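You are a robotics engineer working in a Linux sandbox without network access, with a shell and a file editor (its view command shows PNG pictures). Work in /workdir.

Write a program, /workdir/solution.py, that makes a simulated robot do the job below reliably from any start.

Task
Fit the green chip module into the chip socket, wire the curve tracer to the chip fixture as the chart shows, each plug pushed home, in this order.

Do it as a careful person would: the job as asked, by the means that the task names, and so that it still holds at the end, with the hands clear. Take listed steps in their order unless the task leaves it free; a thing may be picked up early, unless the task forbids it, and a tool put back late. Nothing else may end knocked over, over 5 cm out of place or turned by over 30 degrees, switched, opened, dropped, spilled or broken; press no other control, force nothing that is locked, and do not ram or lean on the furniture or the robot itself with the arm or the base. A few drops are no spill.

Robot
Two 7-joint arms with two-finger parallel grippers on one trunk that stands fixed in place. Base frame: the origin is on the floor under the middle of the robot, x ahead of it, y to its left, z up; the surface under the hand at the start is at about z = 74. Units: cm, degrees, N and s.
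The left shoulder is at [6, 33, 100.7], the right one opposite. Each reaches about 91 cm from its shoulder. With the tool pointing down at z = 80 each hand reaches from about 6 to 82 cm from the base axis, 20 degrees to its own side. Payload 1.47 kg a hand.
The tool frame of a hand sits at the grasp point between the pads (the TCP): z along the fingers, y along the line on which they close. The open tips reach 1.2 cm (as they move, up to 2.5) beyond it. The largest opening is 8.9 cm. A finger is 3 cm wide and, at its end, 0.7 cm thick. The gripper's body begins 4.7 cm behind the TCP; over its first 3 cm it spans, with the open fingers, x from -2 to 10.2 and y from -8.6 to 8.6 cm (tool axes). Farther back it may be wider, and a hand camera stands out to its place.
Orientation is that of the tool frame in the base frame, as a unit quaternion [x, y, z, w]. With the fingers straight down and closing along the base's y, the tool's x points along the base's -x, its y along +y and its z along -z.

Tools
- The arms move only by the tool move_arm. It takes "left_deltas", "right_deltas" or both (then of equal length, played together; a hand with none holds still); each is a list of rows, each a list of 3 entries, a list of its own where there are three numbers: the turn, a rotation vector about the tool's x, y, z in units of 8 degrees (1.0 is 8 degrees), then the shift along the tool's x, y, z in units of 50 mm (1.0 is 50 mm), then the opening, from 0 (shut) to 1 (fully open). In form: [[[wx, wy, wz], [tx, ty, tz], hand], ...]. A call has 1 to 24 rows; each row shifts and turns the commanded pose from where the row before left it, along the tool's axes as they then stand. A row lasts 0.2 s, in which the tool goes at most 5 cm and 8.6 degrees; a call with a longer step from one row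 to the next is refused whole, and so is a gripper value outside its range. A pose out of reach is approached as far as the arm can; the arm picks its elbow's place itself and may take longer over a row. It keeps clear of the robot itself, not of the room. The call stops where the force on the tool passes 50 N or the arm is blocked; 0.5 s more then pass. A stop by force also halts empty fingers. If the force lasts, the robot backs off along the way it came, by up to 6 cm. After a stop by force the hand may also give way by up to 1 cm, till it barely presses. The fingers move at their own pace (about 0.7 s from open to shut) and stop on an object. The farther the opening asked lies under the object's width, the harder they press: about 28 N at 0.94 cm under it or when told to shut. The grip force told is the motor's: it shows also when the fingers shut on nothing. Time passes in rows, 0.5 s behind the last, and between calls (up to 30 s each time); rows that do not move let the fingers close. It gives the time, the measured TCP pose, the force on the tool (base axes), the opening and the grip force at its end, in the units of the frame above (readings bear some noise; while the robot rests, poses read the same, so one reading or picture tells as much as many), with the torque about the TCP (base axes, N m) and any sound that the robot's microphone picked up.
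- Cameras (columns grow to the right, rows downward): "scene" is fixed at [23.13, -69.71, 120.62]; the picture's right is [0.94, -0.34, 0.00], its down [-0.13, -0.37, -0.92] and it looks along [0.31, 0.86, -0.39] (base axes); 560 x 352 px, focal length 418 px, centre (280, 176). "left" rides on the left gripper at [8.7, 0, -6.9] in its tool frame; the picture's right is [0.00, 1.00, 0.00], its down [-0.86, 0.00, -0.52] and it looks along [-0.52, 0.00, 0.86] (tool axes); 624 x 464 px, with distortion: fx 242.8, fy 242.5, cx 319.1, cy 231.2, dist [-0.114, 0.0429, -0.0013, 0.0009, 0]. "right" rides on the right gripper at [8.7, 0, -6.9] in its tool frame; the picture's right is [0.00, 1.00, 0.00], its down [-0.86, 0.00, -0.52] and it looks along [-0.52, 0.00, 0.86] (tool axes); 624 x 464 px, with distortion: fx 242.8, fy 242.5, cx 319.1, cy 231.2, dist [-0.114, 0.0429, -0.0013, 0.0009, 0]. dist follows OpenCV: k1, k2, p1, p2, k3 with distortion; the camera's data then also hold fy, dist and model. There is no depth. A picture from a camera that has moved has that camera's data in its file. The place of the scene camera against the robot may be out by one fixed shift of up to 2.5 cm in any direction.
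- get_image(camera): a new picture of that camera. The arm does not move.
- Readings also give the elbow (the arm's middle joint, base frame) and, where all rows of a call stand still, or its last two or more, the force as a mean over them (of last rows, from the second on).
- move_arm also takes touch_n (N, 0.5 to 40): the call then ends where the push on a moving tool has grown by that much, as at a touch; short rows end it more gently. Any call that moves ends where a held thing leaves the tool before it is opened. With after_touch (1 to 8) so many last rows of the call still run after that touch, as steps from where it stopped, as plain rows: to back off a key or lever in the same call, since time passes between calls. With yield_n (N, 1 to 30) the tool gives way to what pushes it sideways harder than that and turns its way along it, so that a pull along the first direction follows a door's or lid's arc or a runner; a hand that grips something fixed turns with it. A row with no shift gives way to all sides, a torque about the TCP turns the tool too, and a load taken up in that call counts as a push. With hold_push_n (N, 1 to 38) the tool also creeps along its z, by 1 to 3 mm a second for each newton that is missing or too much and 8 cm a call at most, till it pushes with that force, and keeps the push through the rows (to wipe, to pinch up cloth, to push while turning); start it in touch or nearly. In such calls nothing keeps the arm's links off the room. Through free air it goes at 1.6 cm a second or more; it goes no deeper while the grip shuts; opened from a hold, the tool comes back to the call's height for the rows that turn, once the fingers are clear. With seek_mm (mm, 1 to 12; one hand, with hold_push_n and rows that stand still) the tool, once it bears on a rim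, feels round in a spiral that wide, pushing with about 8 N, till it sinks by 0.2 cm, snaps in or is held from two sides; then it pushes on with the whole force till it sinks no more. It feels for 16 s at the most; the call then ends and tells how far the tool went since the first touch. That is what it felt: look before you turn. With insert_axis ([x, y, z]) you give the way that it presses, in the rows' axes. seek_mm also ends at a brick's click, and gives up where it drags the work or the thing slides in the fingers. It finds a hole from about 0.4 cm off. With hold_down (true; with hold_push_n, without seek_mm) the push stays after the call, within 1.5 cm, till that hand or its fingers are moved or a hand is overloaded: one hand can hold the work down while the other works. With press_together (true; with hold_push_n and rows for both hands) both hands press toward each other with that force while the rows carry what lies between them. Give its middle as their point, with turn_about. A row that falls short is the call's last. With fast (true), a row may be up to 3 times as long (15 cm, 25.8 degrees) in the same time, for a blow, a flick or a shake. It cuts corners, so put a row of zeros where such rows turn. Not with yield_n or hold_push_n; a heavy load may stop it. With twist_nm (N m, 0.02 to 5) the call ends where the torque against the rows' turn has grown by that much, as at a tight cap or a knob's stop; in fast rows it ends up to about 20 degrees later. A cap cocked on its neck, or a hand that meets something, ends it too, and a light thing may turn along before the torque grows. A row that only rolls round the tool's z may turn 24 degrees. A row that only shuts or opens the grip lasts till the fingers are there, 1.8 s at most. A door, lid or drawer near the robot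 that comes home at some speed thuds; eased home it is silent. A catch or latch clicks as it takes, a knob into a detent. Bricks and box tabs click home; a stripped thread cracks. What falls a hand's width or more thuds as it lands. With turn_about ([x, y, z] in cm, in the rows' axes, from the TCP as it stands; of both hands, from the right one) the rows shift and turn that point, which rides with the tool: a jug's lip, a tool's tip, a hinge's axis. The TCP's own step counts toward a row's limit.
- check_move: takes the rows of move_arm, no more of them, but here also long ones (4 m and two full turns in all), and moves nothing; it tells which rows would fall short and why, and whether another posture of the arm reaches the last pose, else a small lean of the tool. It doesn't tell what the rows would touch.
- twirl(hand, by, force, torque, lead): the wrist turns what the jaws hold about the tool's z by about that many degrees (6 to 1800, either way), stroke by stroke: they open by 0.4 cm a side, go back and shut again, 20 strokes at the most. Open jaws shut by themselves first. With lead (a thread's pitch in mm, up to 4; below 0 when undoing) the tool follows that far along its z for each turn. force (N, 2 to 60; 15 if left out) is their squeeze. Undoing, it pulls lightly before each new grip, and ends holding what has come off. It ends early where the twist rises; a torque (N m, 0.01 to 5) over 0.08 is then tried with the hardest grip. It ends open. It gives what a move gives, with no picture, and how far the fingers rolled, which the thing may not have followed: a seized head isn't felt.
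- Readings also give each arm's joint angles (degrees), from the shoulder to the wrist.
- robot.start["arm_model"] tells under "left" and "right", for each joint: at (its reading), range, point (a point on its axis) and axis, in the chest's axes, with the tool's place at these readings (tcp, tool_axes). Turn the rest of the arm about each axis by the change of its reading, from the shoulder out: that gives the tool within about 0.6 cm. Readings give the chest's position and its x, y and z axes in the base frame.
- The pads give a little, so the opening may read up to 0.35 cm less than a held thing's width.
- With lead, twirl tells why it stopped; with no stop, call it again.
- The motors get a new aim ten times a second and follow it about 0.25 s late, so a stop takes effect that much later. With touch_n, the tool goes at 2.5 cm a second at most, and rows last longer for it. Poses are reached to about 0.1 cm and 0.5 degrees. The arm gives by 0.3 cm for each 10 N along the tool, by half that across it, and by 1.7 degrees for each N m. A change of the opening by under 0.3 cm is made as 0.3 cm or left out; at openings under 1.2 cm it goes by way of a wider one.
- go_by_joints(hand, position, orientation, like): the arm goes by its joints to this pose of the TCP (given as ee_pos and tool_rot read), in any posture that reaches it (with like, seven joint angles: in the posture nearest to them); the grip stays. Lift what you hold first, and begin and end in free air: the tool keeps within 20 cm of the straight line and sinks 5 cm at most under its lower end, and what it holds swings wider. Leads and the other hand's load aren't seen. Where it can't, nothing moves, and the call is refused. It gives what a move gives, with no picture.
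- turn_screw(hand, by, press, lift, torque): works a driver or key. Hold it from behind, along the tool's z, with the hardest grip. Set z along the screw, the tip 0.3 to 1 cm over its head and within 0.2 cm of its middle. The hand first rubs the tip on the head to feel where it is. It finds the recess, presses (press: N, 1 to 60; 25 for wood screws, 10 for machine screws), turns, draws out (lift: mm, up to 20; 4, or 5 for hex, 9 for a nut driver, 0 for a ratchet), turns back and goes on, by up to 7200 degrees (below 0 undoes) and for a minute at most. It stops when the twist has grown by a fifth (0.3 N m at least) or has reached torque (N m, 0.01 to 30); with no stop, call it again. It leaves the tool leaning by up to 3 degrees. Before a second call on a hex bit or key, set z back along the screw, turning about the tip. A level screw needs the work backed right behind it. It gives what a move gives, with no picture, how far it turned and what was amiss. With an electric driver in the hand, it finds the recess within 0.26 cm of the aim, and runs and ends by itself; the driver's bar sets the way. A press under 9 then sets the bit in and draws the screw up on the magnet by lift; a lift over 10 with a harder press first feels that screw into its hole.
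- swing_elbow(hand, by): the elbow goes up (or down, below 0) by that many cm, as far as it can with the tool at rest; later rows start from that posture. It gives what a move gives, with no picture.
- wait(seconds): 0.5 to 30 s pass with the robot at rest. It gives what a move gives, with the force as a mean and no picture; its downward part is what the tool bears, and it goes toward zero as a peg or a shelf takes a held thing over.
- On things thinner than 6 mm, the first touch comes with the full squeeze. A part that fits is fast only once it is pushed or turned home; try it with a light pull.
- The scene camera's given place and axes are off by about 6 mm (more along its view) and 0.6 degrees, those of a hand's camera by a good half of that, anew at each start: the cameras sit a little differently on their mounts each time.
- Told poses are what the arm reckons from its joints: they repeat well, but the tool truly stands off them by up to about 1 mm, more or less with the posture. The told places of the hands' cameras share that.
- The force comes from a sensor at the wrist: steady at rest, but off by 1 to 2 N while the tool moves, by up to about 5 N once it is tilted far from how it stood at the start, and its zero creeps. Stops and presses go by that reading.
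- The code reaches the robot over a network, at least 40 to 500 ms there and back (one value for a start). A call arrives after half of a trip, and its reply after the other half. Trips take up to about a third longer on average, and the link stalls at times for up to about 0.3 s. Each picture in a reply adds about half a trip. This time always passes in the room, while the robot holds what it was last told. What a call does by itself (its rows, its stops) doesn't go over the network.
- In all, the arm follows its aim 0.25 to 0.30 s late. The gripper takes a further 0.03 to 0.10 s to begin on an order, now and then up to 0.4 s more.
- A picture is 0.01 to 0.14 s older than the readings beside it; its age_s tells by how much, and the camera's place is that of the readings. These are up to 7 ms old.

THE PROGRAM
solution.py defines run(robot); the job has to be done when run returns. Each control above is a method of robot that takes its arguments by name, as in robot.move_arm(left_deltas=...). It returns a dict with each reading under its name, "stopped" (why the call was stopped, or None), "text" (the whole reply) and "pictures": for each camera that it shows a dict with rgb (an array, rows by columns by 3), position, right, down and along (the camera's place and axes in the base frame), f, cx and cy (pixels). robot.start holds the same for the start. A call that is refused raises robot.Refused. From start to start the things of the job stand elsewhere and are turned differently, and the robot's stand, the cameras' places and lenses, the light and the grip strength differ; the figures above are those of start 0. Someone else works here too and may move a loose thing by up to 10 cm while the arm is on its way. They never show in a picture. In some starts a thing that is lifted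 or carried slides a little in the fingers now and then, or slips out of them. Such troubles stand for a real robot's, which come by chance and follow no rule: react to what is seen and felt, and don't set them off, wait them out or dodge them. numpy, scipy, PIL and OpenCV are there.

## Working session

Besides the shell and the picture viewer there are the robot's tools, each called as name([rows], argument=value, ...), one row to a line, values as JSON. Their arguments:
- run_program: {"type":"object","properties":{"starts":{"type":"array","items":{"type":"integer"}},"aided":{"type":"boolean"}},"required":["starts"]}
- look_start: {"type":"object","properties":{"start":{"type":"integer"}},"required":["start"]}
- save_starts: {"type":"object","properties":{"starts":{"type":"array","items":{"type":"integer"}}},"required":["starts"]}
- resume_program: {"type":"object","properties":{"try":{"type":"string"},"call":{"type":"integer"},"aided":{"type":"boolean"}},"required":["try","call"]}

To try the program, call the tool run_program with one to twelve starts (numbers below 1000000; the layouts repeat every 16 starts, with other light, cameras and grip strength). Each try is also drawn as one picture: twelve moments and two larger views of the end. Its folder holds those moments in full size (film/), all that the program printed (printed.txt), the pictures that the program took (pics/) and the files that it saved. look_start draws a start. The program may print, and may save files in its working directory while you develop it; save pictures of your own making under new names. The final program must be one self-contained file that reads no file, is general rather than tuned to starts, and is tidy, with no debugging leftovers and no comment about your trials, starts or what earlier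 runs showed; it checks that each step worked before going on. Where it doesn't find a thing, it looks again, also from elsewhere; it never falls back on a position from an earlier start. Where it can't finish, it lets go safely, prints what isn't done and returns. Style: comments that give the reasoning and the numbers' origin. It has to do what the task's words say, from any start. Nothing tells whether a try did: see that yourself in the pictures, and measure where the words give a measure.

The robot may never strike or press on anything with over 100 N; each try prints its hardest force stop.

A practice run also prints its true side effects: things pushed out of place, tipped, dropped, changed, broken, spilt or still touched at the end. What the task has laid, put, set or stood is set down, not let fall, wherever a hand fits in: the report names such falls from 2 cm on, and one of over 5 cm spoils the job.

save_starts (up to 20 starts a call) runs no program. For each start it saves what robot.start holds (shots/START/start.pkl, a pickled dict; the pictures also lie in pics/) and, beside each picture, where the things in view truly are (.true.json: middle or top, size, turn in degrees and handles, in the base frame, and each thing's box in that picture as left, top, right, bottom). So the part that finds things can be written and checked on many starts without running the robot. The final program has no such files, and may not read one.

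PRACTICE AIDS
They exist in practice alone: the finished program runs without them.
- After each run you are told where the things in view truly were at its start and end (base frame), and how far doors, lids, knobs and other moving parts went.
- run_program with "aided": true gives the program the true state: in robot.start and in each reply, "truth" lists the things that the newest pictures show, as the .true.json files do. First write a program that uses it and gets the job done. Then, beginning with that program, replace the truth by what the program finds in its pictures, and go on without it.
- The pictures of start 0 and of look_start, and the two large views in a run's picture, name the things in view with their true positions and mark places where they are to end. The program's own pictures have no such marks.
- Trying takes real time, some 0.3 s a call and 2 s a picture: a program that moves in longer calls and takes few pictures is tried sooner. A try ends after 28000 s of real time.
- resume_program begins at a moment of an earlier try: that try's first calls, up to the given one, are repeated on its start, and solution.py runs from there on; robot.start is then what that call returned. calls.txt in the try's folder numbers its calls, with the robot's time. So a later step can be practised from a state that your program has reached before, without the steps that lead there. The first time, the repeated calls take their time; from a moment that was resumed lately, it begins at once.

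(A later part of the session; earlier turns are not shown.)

```bash
cd /workdir; wc -l src/*.py; cat src/50_job.py
```

```text
  140 src/10_geometry.py
  221 src/20_boxes.py
  271 src/30_things.py
  183 src/40_hand.py
  109 src/45_insertion.py
  870 src/50_job.py
 1794 total
# ---------------------------------------------------------------- the job
TRAVEL = 87.0  # TCP height at which the fingertips clear the boxes and the fitted module
CORD = 49.0  # a lead's length between its plugs
SEATED = 3.3  # how far a plug that is home seems to stand out: its barrel, seen askew and blurred
PROUD = SEATED + 0.5  # a third of its pin is then bare, which is well beyond the camera's error
TRIES = 10  # for one plug; working it out of a corner and laying it straight count as tries
PICKS = 50  # in all: ten plugs, each with room for four setbacks
LIFTS = 4  # of the fixture, since each may shift it by a centimetre
ROUNDS = 3  # of wiring and looking over


class Grasp:
    """A way to take hold: the fingers are to come to rest within `widths`, `along` centimetres
    behind the thing's middle. A `square` grasp is exact enough to fit the thing as it is held."""

    def __init__(self, cost, position, angles, opening, widths, square=False, along=0.0):
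        self.cost, self.position, self.angles = cost, position, angles
        self.opening, self.widths, self.square, self.along = opening, widths, square, along
        self.twist = 0.0  # the hand's heading against the thing's

    def held_by(self, hand):
        return hand.opening == 0 and self.widths[0] <= hand.width <= self.widths[1]


class Job:
    def __init__(self, robot):
        link = Link(robot)
        self.hands = self.left, self.right = Hand(link, "left"), Hand(link, "right")
        self.boxes = self.tracer, self.fixture = make_boxes()
        self.wiring = None
        self.chip_fitted = False
        self.failed = []  # grasps that came to nothing, so that they are not simply repeated
        self.phantoms = []  # what looked like a plug from afar and was none
        self.shoved = []  # boxes that have been pushed back
        self.picks = self.lifts = 0

    # ------------------------------------------------------------ getting about
    def hand_at(self, box):
        return self.left if box is self.tracer else self.right

    def box_at(self, hand):
        return self.tracer if hand is self.left else self.fixture

    def other(self, hand):
        return self.right if hand is self.left else self.left

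    def make_way(self, hand, position):
        """Moves the other hand 30 cm aside of where this one is going."""
        other = self.other(hand)
        lacking = 30 - hand.side * (position[1] - other.position[1])
        if lacking > 1:
            aside = at_height(other.position - [0, hand.side * lacking, 0], max(other.position[2], 95))
            other.move((at_height(other.position, aside[2]),), (aside,))

    def travel(self, hand, position, *angles, alone=True):
        """Up, across and down to a pose. True if the hand arrived."""
        if alone:
            self.make_way(hand, position)
        height = max(TRAVEL, position[2])
        poses = [(at_height(hand.position, TRAVEL),)] if hand.position[2] < TRAVEL - 1 else []
        poses += [(at_height(position, height), *angles)]
        poses += [(position,)] if position[2] < height else []
        if hand.move(*poses):
            return True
        # Falling short without a stop means that this posture has run into a joint's end.
        return not hand.readings["stopped"] and height > 94 and hand.unwind(position, *angles)

    def lookout_place(self, hand, offset=(0, 0)):
        return self.box_at(hand).point(offset[0] - 11, offset[1] + 8 * hand.side, 25.5)

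    def lookout(self, hand, offset=(0, 0)):
        """A picture from 32 cm above the hand's half of the table in front of the boxes."""
        position = self.lookout_place(hand, offset)
        hand.opening = min(hand.opening, PLUG_OPENING)
        if np.linalg.norm(hand.position - position) > 1.5 or np.abs(hand.angles).max() > 3:
            self.travel(hand, position, 0)
        # With the elbow overhead the first and third joints are in line, and drift against each
        # other. From below -20 degrees, one reach toward the robot can wind both to their stops.
        if hand.joints[0] < -20 and not any(offset):
            hand.unwind(position, 0, like=ELBOW_FORWARD)
        return hand.look()

    def limber(self, hand, *poses):
        """Changes the arm's posture, high up, unless it can follow these poses as it stands."""
        for like in (ELBOW_OUT, ELBOW_FORWARD):
            if hand.reaches(*poses):
                return
            note("limber", like[0], hand.joints)
            self.travel(hand, self.lookout_place(hand), 0)
            hand.unwind(self.lookout_place(hand), 0, like=like)

    def table_view(self, view, height=AXIS):
        return TopView(view, self.boxes, at_height(view.origin + [8, 0, 0], height), (48, 64))

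    def search(self, hand):
        """Pictures from ever more places, for as long as the caller wants another."""
        other = self.other(hand)
        for viewer, offset in ((hand, (0, 0)), (hand, (3, 17 * hand.side)), (hand, (-4, -18 * hand.side)),
                               (other, (0, 0)), (hand, (14, 19 * hand.side)), (hand, (-8, 8 * hand.side)),
                               (other, (3, 17 * other.side)), (other, (14, 19 * other.side))):
            yield self.lookout(viewer, offset)

    def hover(self, hand, pose, yaw, height, lift=0.0):
        """A fine top view of a thing from just above, where the fingers do not yet hide it."""
        self.travel(hand, at_height(pose, TRAVEL + lift) + lift / 4 * heading(yaw), yaw)
        return TopView(hand.look(), self.boxes, at_height(pose, height), (28, 28), 0.06)

    def clearance(self, position, angles, opening):
        """How far the gripper would stay from the boxes, the chart and what has been fitted."""
        points = position + gripper_points(opening) @ tool(*angles).T
        gaps = [box.distance(points) for box in self.boxes]
        # The chart's foot is 12.5 cm behind the tracer's face, and it leans away.
        gaps.append(12.0 + 0.5 * (points[:, 2] - TABLE) - self.tracer.local(points)[:, 0])
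        if self.chip_fitted:
            module = np.abs(self.fixture.local(points) - [SOCKET_BACK, 0, 0])
            gaps.append((module - [2.2, 1.8, self.fixture.height + 2]).max(1))
        for box in self.boxes:
            for index in box.plugged:
                column = np.abs(box.local(points) - [-2.3, box.offsets[index], 0])
                gaps.append((column - [2.3, 0.7, JACK_HEIGHT + 0.7]).max(1))
        return np.min(gaps)

    # ------------------------------------------------------------ finding the boxes
    def get_bearings(self):
        """Finds both boxes, calibrates both hand cameras on them and reads the chart."""
        for hand, y in ((self.right, -14.0), (self.left, 26.0)):
            hand.grip(0)
            hand.unwind([36.0, y, 96.0], 0, 35)
        faces = {box: self.locate(self.hand_at(box), box) for box in self.boxes}
        for x, y, z in ((-6, -8, 33), (-3, -16, 31), (-9, 0, 35), (0, -10, 29)):
            self.travel(self.right, self.fixture.point(x, y, z), 0, 45)
            self.wiring = read_chart(self.right.look(), faces[self.fixture], self.fixture)
            if self.wiring:
                print("Chart:", ", ".join(f"{c} to jack {j + 1}" for c, j in self.wiring))
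                return
        raise Stuck("the chart could not be read")

    def locate(self, hand, box):
        """Finds a box and calibrates the hand's camera. Returns a near view of the box's face."""
        start = hand.position
        for offset in ((0, 0, 0), (4, -12, 0), (4, 10, 0), (10, 0, -3), (-4, 0, 4)):
            if any(offset):
                self.travel(hand, start + offset, 0, 35)
            views, tip = [hand.look()], hand.position + hand.axes @ FINGERTIP
            box.pose = search_box(views[0], box)
            if box.pose is None:
                continue
            for x, y, z, pitch in ((-8.5, 0, 14, 35), (-7.5, 5, 13, 0), (-11, 8, 25.5, 0)):
                self.travel(hand, box.point(x, y * hand.side, z), 0, pitch)
                views.append(hand.look())
            hand.fingers, tip_pixel = finger_outline(views)
            for view in views:
                hand.mask(view)
            miss = calibrate(views, box, tip, tip_pixel)
            note(box.name, box.pose, "mount", hand.mount[:3], np.degrees(hand.mount[3:]), "miss", miss)
            if miss < 0.5 and len(find_rings(views[1], box)) == len(box.offsets):
                return views[1]
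            hand.mount[:] = 0
        raise Stuck(f"the {box.name} was not found")

    def find_again(self, box):
        """Searches anew for a box that is no longer where it was seen."""
        hand, before = self.hand_at(box), box.pose
        self.travel(hand, box.point(-20, 0, 22), 0, 35)
        view = hand.look()
        if not (relocate_box(view, box) and in_place(view, box)) and len(box.free) >= 3:
            box.pose = search_box(view, box)
            if box.pose is None or not relocate_box(view, box):
                box.pose = before
        note("find again", box.name, box.pose - before)

    # ------------------------------------------------------------ handling in general
    def choose(self, grasps):
        """The cheapest grasp that has room, or None."""
        def cost(grasp):
            return grasp.cost + 1.5 * sum(np.linalg.norm(grasp.position - old.position) < 0.6
                                          and abs(wrap(grasp.angles[0] - old.angles[0])) < 20
                                          for old in self.failed)

        for grasp in sorted(grasps, key=cost):
            if self.clearance(grasp.position, grasp.angles, grasp.opening) > 0.3:
                return grasp
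        return None

    def take(self, hand, grasp):
        """Goes down and shuts the fingers. True if they hold something of the expected width."""
        hand.opening = grasp.opening
        if (self.travel(hand, at_height(grasp.position, max(TRAVEL, grasp.position[2] + 3)), *grasp.angles)
                and hand.shift(grasp.position + 2.4 * UP - hand.position, touch=TUG)):
            hand.shift(grasp.position + 1.6 * UP - hand.position)
            hand.shift(grasp.position - hand.position, speed=0.4, touch=4)
        short = np.linalg.norm(hand.position - grasp.position)
        note("take", grasp.position, grasp.angles, "short %.2f" % short)
        if short < 0.45:
            if hand.readings["stopped"]:
                hand.shift(0.1 * UP)  # off whatever lies under a fingertip
            hand.grip(0)
            if grasp.held_by(hand):
                grasp.square &= hand.position[2] - grasp.position[2] < 0.25
                grasp.position = hand.position
                return True
            hand.grip(grasp.opening)
        self.failed.append(grasp)
        return False

    def set_down(self, hand, grasp, position, *angles):
        """Carries what the hand holds to a place on the table, low if there is room, and lets go.
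        A cord that holds it back ends the way early."""
        low = grasp.position[2]
        for height in (low + 3.5, max(TRAVEL - 1, hand.position[2])):
            poses = (at_height(hand.position, height),), (at_height(position, height), *angles)
            if min(self.clearance(*pose, 1.2) for pose in hand.path(poses, 1.5)) > 0.25:
                break
        self.make_way(hand, position)
        hand.move(*poses, touch=TUG)
        for _ in range(10):
            if self.clearance(at_height(hand.position, low), hand.angles, grasp.opening) > 0.2:
                break
            hand.shift(-2 * heading(self.tracer.yaw), touch=TUG)
        if hand.shift((low + 1.2 - hand.position[2]) * UP, touch=TUG):
            hand.shift((low - 0.1 - hand.position[2]) * UP, speed=0.4, touch=3)
        hand.grip(grasp.opening)

    def free_spot(self, top, pose, hand, beyond=-np.inf, anchor=None):
        """The nearest bare place for a plug, pointing outward: off the boxes and the table's edge,
        not shaded (see shaded()) and within its cord's length of the anchor."""
        poses = spread([*pose[:2], 90 * hand.side], np.arange(-30, 30.1, 1.2), [0])
        points = np.c_[poses[:, :2], np.full(len(poses), AXIS)]
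        bulky = cv2.morphologyEx((1 - top.bare) * top.seen, cv2.MORPH_OPEN, disc(0.8 / top.patch.step))
        cost = np.linalg.norm(poses[:, :2] - pose[:2], axis=1)
        cost += 400 * (1 - top.means(top.bare, block(-3, 3.5, -2.3, 2.3, 0.2), poses))
        cost += 40 * (1 - top.means(top.bare, block(-6, 6, -4.5, 4.5, 0.4), poses))
        cost += 100 * top.means(bulky, block(-14, -4, -2, 2, 0.4), poses)  # plugs that its cord would cover
        cost += 100 * (np.min([box.distance(points) for box in self.boxes], 0) < 7.5)
        cost += 100 * (np.abs(self.tracer.local(points)[:, 0] + 14) > 10)  # the table ends at -27
        cost += 40 * self.shaded(hand, points, beyond + 1.5)
        if anchor is not None:
            cost += 10 * np.maximum(np.linalg.norm(points - anchor, axis=1) - (CORD - 3), 0)
        return poses[np.argmin(cost)]

    def shaded(self, hand, points, beyond):
        """Whether cords may come to hang over these places. They hang inward of `beyond` (along
        the hand's box, outward) and have come down to the table within 18 cm of its face."""
        local = self.box_at(hand).local(points)
        return (hand.side * local[..., 1] < beyond) & (local[..., 0] > -18)

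    def rake(self, hand, parts):
        """Draws a thing away from a box with the shut fingers. Of its parts, [(point, radius)], they
        hook the first behind which they fit. True if they tried, or made room for it."""
        def gap(point):
            return min(box.distance(point) for box in self.boxes)

        for point, radius in sorted(parts, key=lambda part: gap(part[0]) < 1.4 + 2 * part[1]):
            if gap(point) < 1.4 + 2 * radius and self.shove(point, 2.2 + 2 * radius - gap(point)):
                return True
            out = np.array([gap(point + 0.1 * axis) - gap(point) for axis in np.eye(3)]) * [1, 1, 0]
            out /= np.linalg.norm(out) + 1e-9
            # The lowest edge of the slanted fingertips comes down between box and thing.
            behind = min(1.1 + radius, gap(point) - 1.5)
            edge = at_height(point - behind * out, TABLE + 0.08)
            for roll in range(20, 46, 5):
                angles = (bearing(out) - 90 * hand.side, 0, -roll * hand.side)
                position = edge - tool(*angles) @ [0, 0.7 * hand.side, finger_reach(0)]
                if 0.6 < gap(point) < 5.5 and self.clearance(position, angles, 0) > 0.2:
                    note("rake", point, "gap", gap(point), radius, angles)
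                    hand.opening = 0
                    self.travel(hand, position + 2 * UP, *angles)
                    if not hand.shift(position - hand.position, speed=0.4, touch=3):
< truncated lines 276-598 >
...ward and forward until its cord has left the box. The feet
        are lower than a cord is thick and may have hooked it, so the box's front is lifted for that."""
        hand, box, free = self.right, self.fixture, False
        for _ in range(4):
            if free or self.lifts == LIFTS:
                return
            wide, pose = self.seek_plug(hand, colour)
            grasp = self.pick_plug(hand, colour, pose, camera_outward=True)  # clear of the other hand
            if grasp is None:
                continue
            # Low at first: pulled up against the box's edge, the cord would jam in the slit.
            x, y, z = box.local(hand.position)
            way = [(x - 1, y - 4, z + 0.5), (min(x - 4, -4), min(y - 6, -22), z + 1.6), (-20, -26, z + 4)]
            hand.shift(0.3 * UP)
            with self.front_lifted() as lifted:
                free = hand.move(*[(box.point(*point),) for point in way], touch=2.5 * TUG if lifted else TUG)
                note("drawn", lifted, free, hand.load, box.local(hand.position), true_socket(self))
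            if grasp.held_by(hand):
                self.lay_plug(hand, grasp, wide, colour, box.point(-14, -22, 0))
            self.find_again(box)
            self.fit_chip(pressed=True)  # fingers that slip off the rim may catch the module

    @contextmanager
    def front_lifted(self):
        """Meanwhile the left hand has the fixture by the socket's rim and tips it on its rear feet.
        The rim is only 0.6 high, too little for the 20 N of a straight lift. Pushing back as well
        halves that, and a leaning hand holds with its corners, between which the box can turn.
        Gives whether the front is up."""
        hand, box, ahead = self.left, self.fixture, heading(self.fixture.yaw)
        corner = box.point(SOCKET_BACK - 1.3, 0, box.height)
        poses = [(corner - tool(box.yaw, lean) @ [1.5, 0, finger_reach(SOCKET[1])], box.yaw, lean)
                 for lean in (30, 40)]

        def holding():
            return abs(hand.width - SOCKET[1]) < 0.3

        self.lifts += 1
        with self.helping(hand, SOCKET[1] + 1.6, poses) as arrived:
            if arrived:
                hand.shift(0.05 * UP)
                hand.grip(0)
                note("rim grip", hand.readings["left_gripper_force"])
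            start = hand.position
            for _ in range(12):
                lift, back = (hand.position - start) @ np.c_[UP, ahead]
                if lift > 0.75 or not holding():  # at 0.75 the front feet are a cord higher
                    break
                # Tipping takes the rim back by 1.5 for each centimetre up; the rest is sliding.
                push = 11.0 if back - 1.5 * lift < 1.0 else 4.0
                hand.shift(at_height(np.clip((hand.load + push * ahead) / SOFT, -0.4, 0.4), 0.25))
                note("lifting", hand.position - start, hand.load, hand.angles, hand.width, true_socket(self))
            try:
                yield holding()
            finally:
                if holding():
                    hand.shift(min(start[2] - hand.position[2], 0) * (UP + ahead), speed=0.2)
                    hand.press(np.zeros(3))
                note("lowered", hand.position - start, hand.load, hand.width)
                hand.grip(SOCKET[1] + 1.6)

    # ------------------------------------------------------------ into the jacks
    def sighting(self, box, index, aside=6.5):
        """Where the hand looks at a jack from: aside, so that the fingers don't hide it."""
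        offset = box.offsets[index]
        return box.point(-7.5, offset + (aside if offset < 2 else -aside), 12.5)

    def connect(self, box, index, colour):
        """Puts a plug of this colour into a jack."""
        hand, tugs = self.hand_at(box), 0
        for _ in range(min(TRIES, PICKS - self.picks)):
            wide, pose = self.seek_plug(hand, colour)
            sighting, course = self.sighting(box, index), Insertion(hand, box, index).course()
            grasp = self.pick_plug(hand, colour, pose, [(sighting, box.yaw), *course])
            if grasp is None:
                continue
            carried = False
            if grasp.square:
                self.make_way(hand, box.jack(index))
                carried = hand.move((at_height(hand.position, sighting[2]),), (sighting, box.yaw), touch=TUG)
                tugs += not carried and grasp.held_by(hand)
                note("carried", carried, hand.load, hand.width)
            sighted = carried and self.sight(hand, box, index)
            if sighted and grasp.held_by(hand) and self.insert(hand, box, index, colour, grasp):
                return
            if grasp.held_by(hand):
                beyond = max([hand.side * box.offsets[i] + 4.5 for i in box.plugged], default=-np.inf)
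                self.lay_plug(hand, grasp, wide, colour, grasp.position, beyond)
            if carried:
                self.find_again(box)
            if tugs == 2:
                tugs = 0
                self.free_lead(colour)
        raise Stuck(f"the {colour} plug would not go into the {box.name}")

    def sight(self, hand, box, index):
        """Takes a fresh fix on the box, which may have been nudged since it was last seen. False if
        it is not where it was; a last free ring, though, may well be hidden by a cord."""
        note("before sighting", box.pose)
        found = relocate_box(hand.look(), box)
        if not found and hand.move((self.sighting(box, index, -6.5),), touch=TUG):
            found = relocate_box(hand.look(), box)
        note("sighted", found, box.pose)
        return found or len(box.free) < 2

    def insert(self, hand, box, index, colour, grasp):
        """Takes the held plug into its jack. True if it stays there."""
        pin = Insertion(hand, box, index, grasp.position[2] - AXIS)
        if pin.enter():
            self.push_home(pin, box, index)
        if not pin.holds():
            return False
        pin.let_go()
        box.plugged[index] = colour
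        self.inspect(box, [index], doubt=not pin.home)
        return index in box.plugged

    def push_home(self, pin, box, index):
        """Works an entered plug in until it snaps. If the box slides away first, it is held down."""
        pin.work_in(np.arange(6, 16, 0.4), PIN + 0.35, pin.lean - 10)
        if not pin.home:
            note("sliding", pin.depth, pin.hand.load)
            pin.twist(0, MOST_LEAN)
            helper = self.other(pin.hand)
            with self.helping(helper, 0, self.holding_poses(helper, box, index)) as arrived:
                if arrived:
                    helper.press(32 * UP)
                    if helper.readings["stopped"]:  # a stretched arm takes that for a blockage and lets up
                        helper.press(24 * UP)
                    note("held down", box.local(helper.position), helper.angles, helper.load)
                    pin.work_in(np.arange(10, 32, 1.0), pin.depth + 1.0, 8)
                    pin.ease()
        note("home", pin.home, "depth %.2f" % pin.depth, pin.hand.load, pin.shift_to(pin.depth))
        pin.ease()
        if pin.home and pin.depth > PIN + 0.4:
            box.pose[:2] -= pin.shift_to(PIN)[:2]

    def holding_poses(self, hand, box, index):
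        """Poses in which the shut fingertips bear on a box's top, as near the jack's line as the
        other hand leaves room for. The hand leans away, which also gains it reach."""
        line = hand.side * box.offsets[index]
        for (back, aside), share in product(((8, 10), (5, 10), (4, 14), (4, box.length)), (0, 0.5, 1)):
            spot = box.point(back, hand.side * min(line + aside, box.length / 2 - 1.3), box.height)
            yaw = 180 + (1 - share) * (box.yaw - 80 * hand.side) + share * bearing(spot - hand.shoulder)
            yield spot - tool(yaw, -50) @ [-1.5, 0, finger_reach(0)], yaw, -50

    def inspect(self, box, indices, doubt=False):
        """Looks at plugs in their jacks. One that stands out, or is in doubt, is pushed again. A jack
        counts as free again if no plug shows in it from two sides, and its bare ring does."""
        hand, seen, views = self.hand_at(box), {}, []
        for aside in (5, -5):
            self.travel(hand, box.point(-4, box.offsets[indices].mean() + aside * hand.side, 15), box.yaw)
            views.append(hand.look())
            fixed = relocate_box(views[-1], box)
            outs = {index: out for index in indices
                    if (out := stand_out(views[-1], box, index, box.plugged[index])) is not None}
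            # With no bare ring to go by, the row of plugs itself tells how far the box has crept.
            creep = np.median(list(outs.values())) - SEATED if len(outs) > 2 and not fixed else 0.0
            box.pose[:2] -= creep * heading(box.yaw)[:2]
            note("inspect", box.name, outs, "creep", creep, box.pose)
            seen.update({index: min(out - creep, seen.get(index, np.inf)) for index, out in outs.items()})
            if len(seen) == len(indices) and max(seen.values()) < PROUD:
                break
        for index in indices:
            box.unsure.discard(index)
            if index not in seen:
                colour = box.plugged.pop(index)
                if not doubt and all(index not in dict(find_rings(view, box)) for view in views):
                    box.plugged[index] = colour
            elif (doubt or seen[index] >= PROUD) and not self.push_again(hand, box, index, seen[index]):
                box.unsure.add(index)

    def push_again(self, hand, box, index, out):
        """Takes a plug where it stands in its jack, `out` from the panel, and pushes it home.
        True if it snapped."""
        pin, hand.opening = Insertion(hand, box, index), PLUG_OPENING
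        place, *angles = pin.pose_at(np.clip(PIN + SEATED - 0.1 - out, 0, PIN))
        fingers = tool(*angles)[:, 2]
        note("push again", index, out)
        self.limber(hand, *pin.course())
        self.travel(hand, place - 2.5 * fingers, *angles)
        hand.shift(place - 1.6 * fingers - hand.position)
        if hand.shift(place - hand.position, speed=0.4, touch=4):
            hand.tare()
            hand.grip(0)
            if hand.width > 1:
                self.push_home(pin, box, index)
            pin.let_go()
        return pin.home

    # ------------------------------------------------------------ the order of the leads
    def shade_limit(self, box, index, pose):
        """How far outward a cord will hang once the plug at this pose has been taken to this jack.
        Carried inward, a cord doubles back about half way."""
        side = self.hand_at(box).side
        jack, plug = side * box.offsets[index], side * box.local(at_height(pose, 0))[1]
        return max(jack, (jack + plug) / 2) + 4.5

    def in_the_way(self, box, index, colour, plugs):
        """The colours of those loose plugs that the cord of this one would come to hang over."""
        if colour not in plugs:
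            return []
        limit = self.shade_limit(box, index, plugs[colour])
        return [other for other, pose in plugs.items()
                if other != colour and self.shaded(self.hand_at(box), at_height(pose, 0), limit)]

    def survey(self, box):
        """A wide top view and the poses of the plugs, by colour, that are still to go into a box."""
        hand = self.hand_at(box)
        view = self.lookout(hand)
        if not in_place(view, box):
            self.find_again(box)
        wide = self.table_view(view)
        return wide, {colour: pose for colour in COLOURS if colour not in box.plugged.values()
                      for pose in self.loose_plugs(wide, colour, hand)[:1]}

    def wire_box(self, box, jacks, in_order):
        """Fills the jacks, {colour: index}, after moving aside the plugs that cords would cover."""
        hand, moves, given_up = self.hand_at(box), 0, []
        while todo := [c for c, index in jacks.items() if index not in box.plugged and c not in given_up]:
            wide, plugs = self.survey(box)
            covered = {colour: self.in_the_way(box, jacks[colour], colour, plugs) for colour in todo}
            colour = todo[0] if in_order else min(todo, key=lambda c: len(covered[c]) + 9 * (c not in plugs))
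            note("next", colour, covered)
            if covered[colour] and moves < 4 and self.picks < PICKS:
                moves, other = moves + 1, covered[colour][0]
                earlier = todo[:todo.index(other)] if in_order and other in todo else [colour]
                beyond = max(self.shade_limit(box, jacks[c], plugs[c]) for c in earlier if c in plugs)
                grasp = self.pick_plug(hand, other, plugs[other])
                if grasp is not None:
                    self.lay_plug(hand, grasp, wide, other, grasp.position, beyond)
                continue
            try:
                self.connect(box, jacks[colour], colour)
            except Stuck as trouble:
                print("Trouble:", trouble)
                given_up.append(colour)
            moves, self.phantoms, self.failed = 0, [], []

    def missing(self):
        """What is still to be done, in words."""
        steps = [] if self.chip_fitted else ["the chip module into its socket"]
        for box in self.boxes:
            home = [colour for index, colour in box.plugged.items() if index not in box.unsure]
            steps += [f"the {colour} plug home into the {box.name}" for colour in COLOURS if colour not in home]
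        return steps

    def wire(self):
        """The tracer's ends come first: that gives each lead the slack to lay its other end aside.
        The connections are then completed in the order of the chart, and all are looked over."""
        self.free_leads()
        for _ in range(ROUNDS):
            self.wire_box(self.tracer, {c: COLOURS.index(c) for c in COLOURS[::-1]}, in_order=False)
            self.wire_box(self.fixture, dict(self.wiring), in_order=True)
            for box in self.boxes:
                if box.plugged:
                    self.inspect(box, list(box.plugged))
            if not self.missing() or self.picks >= PICKS:
                break
        self.chip_fitted = chip_in_socket(self.socket_view(), self.fixture)

    def stand_clear(self):
        """Sets down whatever a hand still holds, and lifts both hands away."""
        for hand in self.hands:
            if hand.opening == 0 and hand.width > 0.15:
                hand.shift((AXIS + GRIP_ABOVE - hand.position[2]) * UP, speed=0.5, touch=3)
                hand.grip(hand.width + 1.0)
            if all(box.pose is not None for box in self.boxes):
                self.travel(hand, self.lookout_place(hand), 0)


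def run(robot):
    job = Job(robot)
    try:
        job.get_bearings()
        job.fit_chip()
        job.wire()
    except (Stuck, robot.Refused) as trouble:
        print("Stopped:", trouble)
    job.stand_clear()
    print("Not done: " + "; ".join(job.missing()) if job.missing() else "Done.")
```

```bash
cd /workdir; sed -n 274,600p src/50_job.py
```

```text
    def shove(self, point, by):
        """Eases a box back from a point before its face, since a round plug only rolls under a
        finger that drags it. Once only and by 2.5 cm at most, so the box keeps its place."""
        box = min(self.boxes, key=lambda box: box.distance(point))
        if box in self.shoved or box.local(point)[0] > 0:
            return False
        self.shoved.append(box)
        hand, ahead = self.hand_at(box), heading(box.yaw)
        # A fingertip's corner meets the middle of the face, above the plugs and too low to tip it.
        contact = box.point(0, 0, 6) - tool(box.yaw, 15) @ [-1.5, 0, finger_reach(0)]
        hand.opening = 0
        self.travel(hand, contact - ahead + 3 * UP, box.yaw, 15)
        if hand.shift(contact - ahead - hand.position, touch=TUG):
            hand.tare()
            hand.shift(1.5 * ahead, speed=0.4, touch=3)
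            for _ in range(10):
                if (hand.position - contact) @ ahead > min(by, 2.5) or -hand.load @ ahead > 30:
                    break
                hand.feel_along(0.5 * ahead)
                note("shove", hand.position - contact, hand.load)
            box.pose[:2] += max((hand.position - contact) @ ahead, 0) * ahead[:2]
            hand.shift(-2 * ahead)
        self.find_again(box)
        return True

    @contextmanager
    def helping(self, hand, opening, poses):
        """Meanwhile the hand has come across and down to a touch, at the first of these poses that
        it can reach with some to spare. Gives whether it got there."""
        lookout, arrived = self.lookout_place(hand), False
        self.travel(hand, lookout, 0, alone=False)
        hand.unwind(lookout, 0, like=ELBOW_FORWARD)
        hand.opening = opening
        for place, yaw, pitch in poses:
            way = (lookout, yaw, pitch), (place + 6 * UP,), (place + 1.2 * UP,)
            if hand.reaches(*way, (place + [1.5, 0, -1.5],)):
                arrived = hand.move(*way)
                break
        if arrived:
            hand.tare()
            hand.shift(place - 0.5 * UP - hand.position, speed=0.3, touch=4)
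        try:
            yield arrived
        finally:
            hand.move((hand.position + 6 * UP,), (lookout,), (lookout, 0))
            hand.opening = min(hand.opening, PLUG_OPENING)
            hand.unwind(lookout, 0)

    # ------------------------------------------------------------ the chip module
    def chip_grasps(self, top, pose, lean):
        """Ways to take the module. If the hand has to lean at the socket, it leans so here too."""
        floor, clutter = top.patch.middle[2] - CHIP[2] / 2, 1 - top.bare
        outline = block(-2.2, 2.2, -1.6, 1.6, 9)[[0, 1, 3, 2]] @ turn("z", pose[2]).T[:2] + at_height(pose, 0)
        cv2.fillConvexPoly(clutter, np.round(top.patch.cell(outline)).astype(np.int32), 0)
        for twist in range(0, 360, 15):
            square = floor < TABLE + 1 and twist % (180 if lean else 90) == 0
            angles = (pose[2] + twist, lean * square, 0)
            width = np.abs(heading(twist)[:2]) @ CHIP[1::-1]
            # The tips stay 0.8 above the module's foot, to clear the socket's rim (and any cord).
            tips = at_height(pose, floor + 0.8 + 1.2 * np.sin(np.radians(angles[1])))
            touched = top.means(clutter, both_sides(-1.5, 1.5, width / 2 + 0.3, width / 2 + 1.4),
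                                [*pose[:2], angles[0]])[0]
            cost = (2 * (not square) + (twist % 90 != 0) + 0.5 * (twist % 180 != 0) + 4 * touched
                    + abs(wrap(-angles[0], -10) - 80) / 150 + 3 * (not self.right.can_head(angles[0])))
            yield Grasp(cost, tips - finger_reach(width) * tool(*angles)[:, 2], angles, width + 1.2,
                        (width - 0.3, width + 0.15) if square else (1.3, 4.5), square)

    def socket_view(self):
        place = self.fixture.point(SOCKET_BACK, 0, 21)
        self.travel(self.right, place, self.fixture.yaw, self.right.lean(place))
        return self.right.look()

    def fit_chip(self, pressed=False):
        """Sees to it that the module is in its socket; `pressed` if it may be there already."""
        hand, fixture = self.right, self.fixture
        self.chip_fitted = False
        for _ in range(8):
            view = self.socket_view()
            if pressed and chip_in_socket(view, fixture):
                self.chip_fitted = True
                return
            top, pose = chip_on_fixture(view, fixture)
            if pose is not None:
                self.take_chip_down(hand, top, pose)
                continue
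            socket = find_socket(view, fixture)
            if socket is None:
                self.find_again(fixture)
                socket = fixture.point(SOCKET_BACK, 0, 0)
            pressed = self.fetch_chip(hand, at_height(socket, TABLE + fixture.height))
        raise Stuck("the chip module would not go into its socket")

    def take_chip_down(self, hand, top, pose):
        """Puts a module that has come to lie on the fixture back on the table, to be taken afresh."""
        grasp = self.choose(self.chip_grasps(top, pose, 0))
        spot = self.free_spot(self.table_view(self.lookout(hand)), self.fixture.point(-10, -14, 0), hand)
        note("chip on fixture", pose, spot)
        if grasp is not None and self.take(hand, grasp):
            hand.shift(2 * UP)
            grasp.position -= self.fixture.height * UP
            self.set_down(hand, grasp, spot, -60)

    def fetch_chip(self, hand, socket):
        """One try at bringing the module from the table into the socket. True if it went down."""
        middle, lean = TABLE + CHIP[2] / 2, hand.lean(socket + 4.5 * UP)
        for view in self.search(hand):
            wide = self.table_view(view, middle)
            pose = find_chip(wide)
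            if pose is not None:
                break
        else:
            raise Stuck("the chip module was not found")
        grasp = self.choose(self.chip_grasps(wide, pose, lean))
        yaw = grasp.angles[0] if grasp else -90
        above = at_height(pose, TRAVEL)
        self.limber(hand, (above, yaw), (at_height(pose, 77),), (above,),
                    (at_height(socket, TRAVEL), self.fixture.yaw - wrap(yaw - pose[2]) % 180, lean))
        top = self.hover(hand, pose, yaw, middle, 2)
        pose = find_chip(top)
        note("chip", pose, "socket", self.fixture.local(socket), "lean", lean)
        if pose is None:
            return False
        grasp = self.choose(self.chip_grasps(top, pose, lean))
        if grasp is None:
            self.rake(hand, [(at_height(pose, middle), CHIP[1] / 2)])
        elif self.take(hand, grasp):
            if grasp.square:
                return self.seat_chip(hand, grasp, pose, socket)
            self.set_down(hand, grasp, self.free_spot(wide, pose, hand), -60)
        return False

    def seat_chip(self, hand, grasp, pose, socket):
        angles = (self.fixture.yaw - round(grasp.angles[0] - pose[2]) % 180, grasp.angles[1])
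        # The fingers have centred the module between them, so only two of its offsets are left.
        held = (at_height(pose, TABLE) - hand.position) @ hand.axes * [1, 0, 1]
        seat = socket - tool(*angles) @ held
        hand.move((at_height(hand.position, seat[2] + 2),), (seat + 2 * UP, *angles), speed=3)
        if not grasp.held_by(hand):
            return False
        hand.move((seat + 1.3 * UP, *angles))
        hand.shift(seat + 0.9 * UP - hand.position)
        hand.tare()
        hand.shift(seat - 0.2 * UP - hand.position, speed=0.25, touch=3)
        note("chip touch", hand.position - seat)
        if hand.position[2] > seat[2] + 0.2:
            hand.hold(4, hold_push_n=8, seek_mm=5, insert_axis=(-UP @ hand.axes).tolist())
            note("chip seek", hand.position - seat)
        if hand.position[2] > seat[2] + 0.35:
            hand.shift(2 * UP)
            self.set_down(hand, grasp, grasp.position, *grasp.angles)
            return False
        # Let go, then press it home with the shut fingertips on its top.
        hand.shift(hand.load / HARD)
        hand.grip(grasp.opening)
        hand.shift(2.5 * UP)
        hand.grip(0)
        hand.shift(-2.5 * UP, speed=0.3, touch=4)
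        hand.press(25 * UP)
        top = (hand.position + gripper_points(0) @ hand.axes.T)[:, 2].min() - socket[2]
        note("chip pressed", top, hand.load)
        hand.shift(3 * UP)
        return top < CHIP[2] + 0.4  # on the rim it would stand 0.6 higher

    # ------------------------------------------------------------ taking up a plug
    def clutter(self, top, colour, pose):
        """Maps of what is not this plug: cords and all, and things too thick to reach over."""
        local = (top.patch.points - at_height(pose, 0)) @ turn("z", pose[2])
        own = (np.abs(local[..., 1]) < 0.85) & (np.abs(local[..., 0]) < 3.4)
        other = np.max([m * ~own if name in (colour, "black") else m for name, m in top.maps.items()], 0)
        other = cv2.morphologyEx((other > 0.55).astype(np.float32), cv2.MORPH_OPEN, np.ones((2, 2)))
        return other, cv2.morphologyEx(other, cv2.MORPH_OPEN, disc(0.8 / top.patch.step))

    def hazards(self, top, colour, pose, clutter):
        """A map of what must not get between the fingers: cords that hang from a jack, which would
        pull their box along, and, less gravely, other plugs' bare pins, too pale to count as clutter."""
        hanging = np.zeros(clutter.shape, bool)
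        for box in self.boxes:
            for index, other in box.plugged.items():
                # A cord with a loose end is down on the table 15 cm from its jack.
                reach = 15 if box is self.tracer else CORD
                near = np.linalg.norm(top.patch.points - box.jack(index), axis=-1) < reach
                hanging |= (top.maps[other] > 0.55) & near & (other != colour)
        hazards = top.overhead(clutter * hanging, JACK_HEIGHT - BARREL / 2)
        for plug in (plug for other in COLOURS for plug in find_plugs(top, other)):
            if np.hypot(*(plug - pose)[:2]) > 0.5:
                pin = top.patch.cell(at_height(plug, 0) + np.outer([PIN_TIP - PIN, PIN_TIP], heading(plug[2])))
                cv2.line(hazards, *np.round(pin).astype(int).tolist(), 0.3, round(0.7 / top.patch.step))
        return hazards

    def plug_grasps(self, hand, top, colour, pose, camera_outward=False):
        """All ways to pinch the plug: square on the barrel, awkwardly on it, by one of its thin ends
        or by its cord. The costs rank them; 1 is about a failed try or a detour by the table."""
        anything, thick = self.clutter(top, colour, pose)
        hazards = self.hazards(top, colour, pose, anything)
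        middle, ahead = at_height(pose, AXIS), heading(pose[2])
        barrel = (1.0, BARREL + 0.09)  # it reads to 0.05; a cord or a pin pinched with it adds 0.1 or more

        def covered(values, points, at=pose):
            return top.means(values, points, at)[0]

        def risk(points, at=pose):
            return min(150 * covered(hazards, points, at), 6.0)

        def awkward(yaw):  # headings near the last joint's end stop, or a long way round
            turned = wrap(hand.side * yaw, -50)
            return (10.0 * (not hand.can_head(yaw)) + 0.3 * (turned > 200)
                    + 3.0 * (camera_outward and 20 < turned < 160))

        for opening in (PLUG_OPENING, 1.8):
            edge, narrow = opening / 2 + 0.75, PLUG_OPENING - opening
            if covered(anything + 3 * hazards, block(-2.2, 1.4, -edge, edge)) < 0.01:
                yield Grasp(narrow + awkward(pose[2]), middle + GRIP_ABOVE * UP - GRIP_BACK * ahead,
                            (pose[2], 0, 0), opening, barrel, True, GRIP_BACK)
            for back in (GRIP_BACK, -0.3, 1.4, -1.2, 2.0, -2.0):
                pads = block(-back - 1.6, -back + 1.6, -edge, edge)
                cords = covered(anything, pads)
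                across = covered(anything, block(-back - 1.6, -back + 1.6, -0.5, 0.5))
                mess = 2 * cords + 25 * across + 40 * covered(thick, pads) + risk(pads)
                for roll, yaw in product((0, 6, -6, 12, -12), (pose[2], pose[2] + 180)):
                    # The lower tip stays just off the table, or off the cords that lie under it.
                    room = BARREL / 2 - (0.35 if cords > 0.01 else 0.1)
                    depth = room - (opening / 2 + 0.7) * abs(np.sin(np.radians(roll)))
                    reach = (finger_reach(opening) - max(depth, 0.15)) * tool(yaw, 0, roll)[:, 2]
                    cost = (1.2 + mess + awkward(yaw) + 0.2 * abs(back - GRIP_BACK) + abs(roll) / 30
                            + 5 * max(0.15 - depth, 0) + 0.3 * (yaw != pose[2]) + narrow / 2)
                    square = (back, roll, yaw) == (GRIP_BACK, 0, pose[2]) and mess - 2 * cords < 0.1
                    yield Grasp(cost - 0.4 * square, middle - back * ahead - reach, (yaw, 0, roll), opening,
                                barrel, square, back)
        # On a thin part the fingers open by 1.2 only, the least that the gripper goes to directly.
        low = TABLE + 0.05 + finger_reach(1.2)
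        for back, aside, yaw in product((3.2, -3.2), (0, 0.3, -0.3), (pose[2], pose[2] + 180)):
            pads = block(-back - 1.6, -back + 1.6, aside - 1.35, aside + 1.35)
            cost = (2.2 + 6 * covered(anything, pads) + 40 * covered(thick, pads) + risk(pads)
                    + awkward(yaw) + abs(aside) / 2)
            position = at_height(middle - back * ahead + aside * heading(pose[2] + 90), low)
            yield Grasp(cost, position, (yaw, 0, 0), 1.2, (0.1, 1.0), False, back)
        for count, spot in enumerate(follow_cord(top, colour, pose)[2:14], 5):
            pads = block(-1.7, 1.7, -1.5, 1.5)
            mess = 25 * covered(self.clutter(top, colour, spot)[0], pads, spot) + risk(pads, spot)
            for yaw in (spot[2], spot[2] + 180):
                yield Grasp(2.8 + count / 20 + mess + awkward(yaw), at_height(spot, low), (yaw, 0, 0), 1.5,
                            (0.05, 0.6), False, count)

    def loose_plugs(self, top, colour, hand):
        """The plugs of a colour that are this hand's to fit, the outermost first."""
        plugs = [pose for pose in find_plugs(top, colour)
                 if all(np.hypot(*(pose - old)[:2]) > 0.7 for old in self.phantoms)]
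        if all(colour not in box.plugged.values() for box in self.boxes):
            # Both ends are loose. They lie a cord apart, on either side of the gap between the boxes.
            plugs = [pose for pose in plugs if hand.side * (self.tracer.local(at_height(pose, 0))[1] + 17) > 0]
        return sorted(plugs, key=lambda pose: -hand.side * pose[1])

    def seek_plug(self, hand, colour):
        """A wide top view and the pose in it of the hand's plug of this colour."""
        for view in self.search(hand):
            wide = self.table_view(view)
            for pose in self.loose_plugs(wide, colour, hand):
                return wide, pose
        raise Stuck(f"no loose {colour} plug was found")

    def pick_plug(self, hand, colour, pose, then=(), camera_outward=False):
        """Takes the plug and returns the grasp. Where that can't be done it works the plug out of
        its corner, or tries to, and returns None. `then` are poses to be reached next."""
        self.picks += 1
        hand.opening = PLUG_OPENING
        yaw = pose[2] if hand.can_head(pose[2]) else pose[2] + 180
        above = at_height(pose, TRAVEL)
        self.limber(hand, (above, yaw), (at_height(pose, AXIS + GRIP_ABOVE),), (above,), *then)
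        top = self.hover(hand, pose, yaw, AXIS)
        near = [p for p in find_plugs(top, colour) if np.hypot(*(p - pose)[:2]) < 2.5]
        note(colour, "wide", pose, "near", near)
        if not near:
            self.phantoms.append(pose)
            return None
        pose, point = near[0], at_height(near[0], AXIS)
        grasp = self.choose(self.plug_grasps(hand, top, colour, pose, camera_outward))
        note("grasp", None if grasp is None else vars(grasp))
        if grasp is None or (grasp.cost > 3.6 and min(box.distance(point) for box in self.boxes) < 5.5):
            parts = [(point - back * heading(pose[2]), BARREL / 2) for back in (0, 1, -1)]
            parts += [(at_height(spot, AXIS), 0.2) for spot in follow_cord(top, colour, pose)[1:8]]
            if self.rake(hand, parts) or grasp is None:
                return None
        grasp.twist = grasp.angles[0] - pose[2]
        if not self.take(hand, grasp):
            return None
        if grasp.along < 4:
            return grasp
        # Drawn on by its cord, the plug slides to the free place where the cord was taken.
        self.failed.append(grasp)
        behind = at_height(grasp.position - point, 0)
        behind *= (grasp.along + 1) / np.linalg.norm(behind)
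        hand.shift(1.5 * UP, touch=TUG)
        while self.clearance(hand.position + behind, grasp.angles, grasp.opening) < 1 and behind @ behind < 900:
            behind -= heading(self.fixture.yaw)
        hand.shift(behind, touch=TUG)
        hand.shift(-1.2 * UP, touch=3)
        hand.grip(grasp.opening)
        return None

    def lay_plug(self, hand, grasp, wide, colour, near, beyond=-np.inf):
        """Lays the held plug on a free place from where it can be taken squarely."""
        anchors = [box.jack(i) for box in self.boxes for i, c in box.plugged.items() if c == colour]
        spot = self.free_spot(wide, near, hand, beyond, *anchors[:1])
        note("lay", colour, self.box_at(hand).local(at_height(spot, 74)), "beyond", beyond)
        self.set_down(hand, grasp, at_height(spot, 0) - grasp.along * heading(spot[2]), spot[2] + grasp.twist)

    # ------------------------------------------------------------ a lead under the fixture
    def free_leads(self):
        """A lead with a plug behind the line of the fixture's face runs under that box."""
        wide = self.table_view(self.lookout(self.right, (3, -17)))
        for colour in COLOURS:
            plugs = self.loose_plugs(wide, colour, self.right)
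            if any(self.fixture.local(at_height(pose, 0))[0] > 0 for pose in plugs):
                self.free_lead(colour)

    def free_lead(self, colour):
        """Draws the lead's right end outward and forward until its cord has left the box. The feet
        are lower than a cord is thick and may have hooked it, so the box's front is lifted for that."""
        hand, box, free = self.right, self.fixture, False
        for _ in range(4):
            if free or self.lifts == LIFTS:
                return
            wide, pose = self.seek_plug(hand, colour)
            grasp = self.pick_plug(hand, colour, pose, camera_outward=True)  # clear of the other hand
            if grasp is None:
                continue
```

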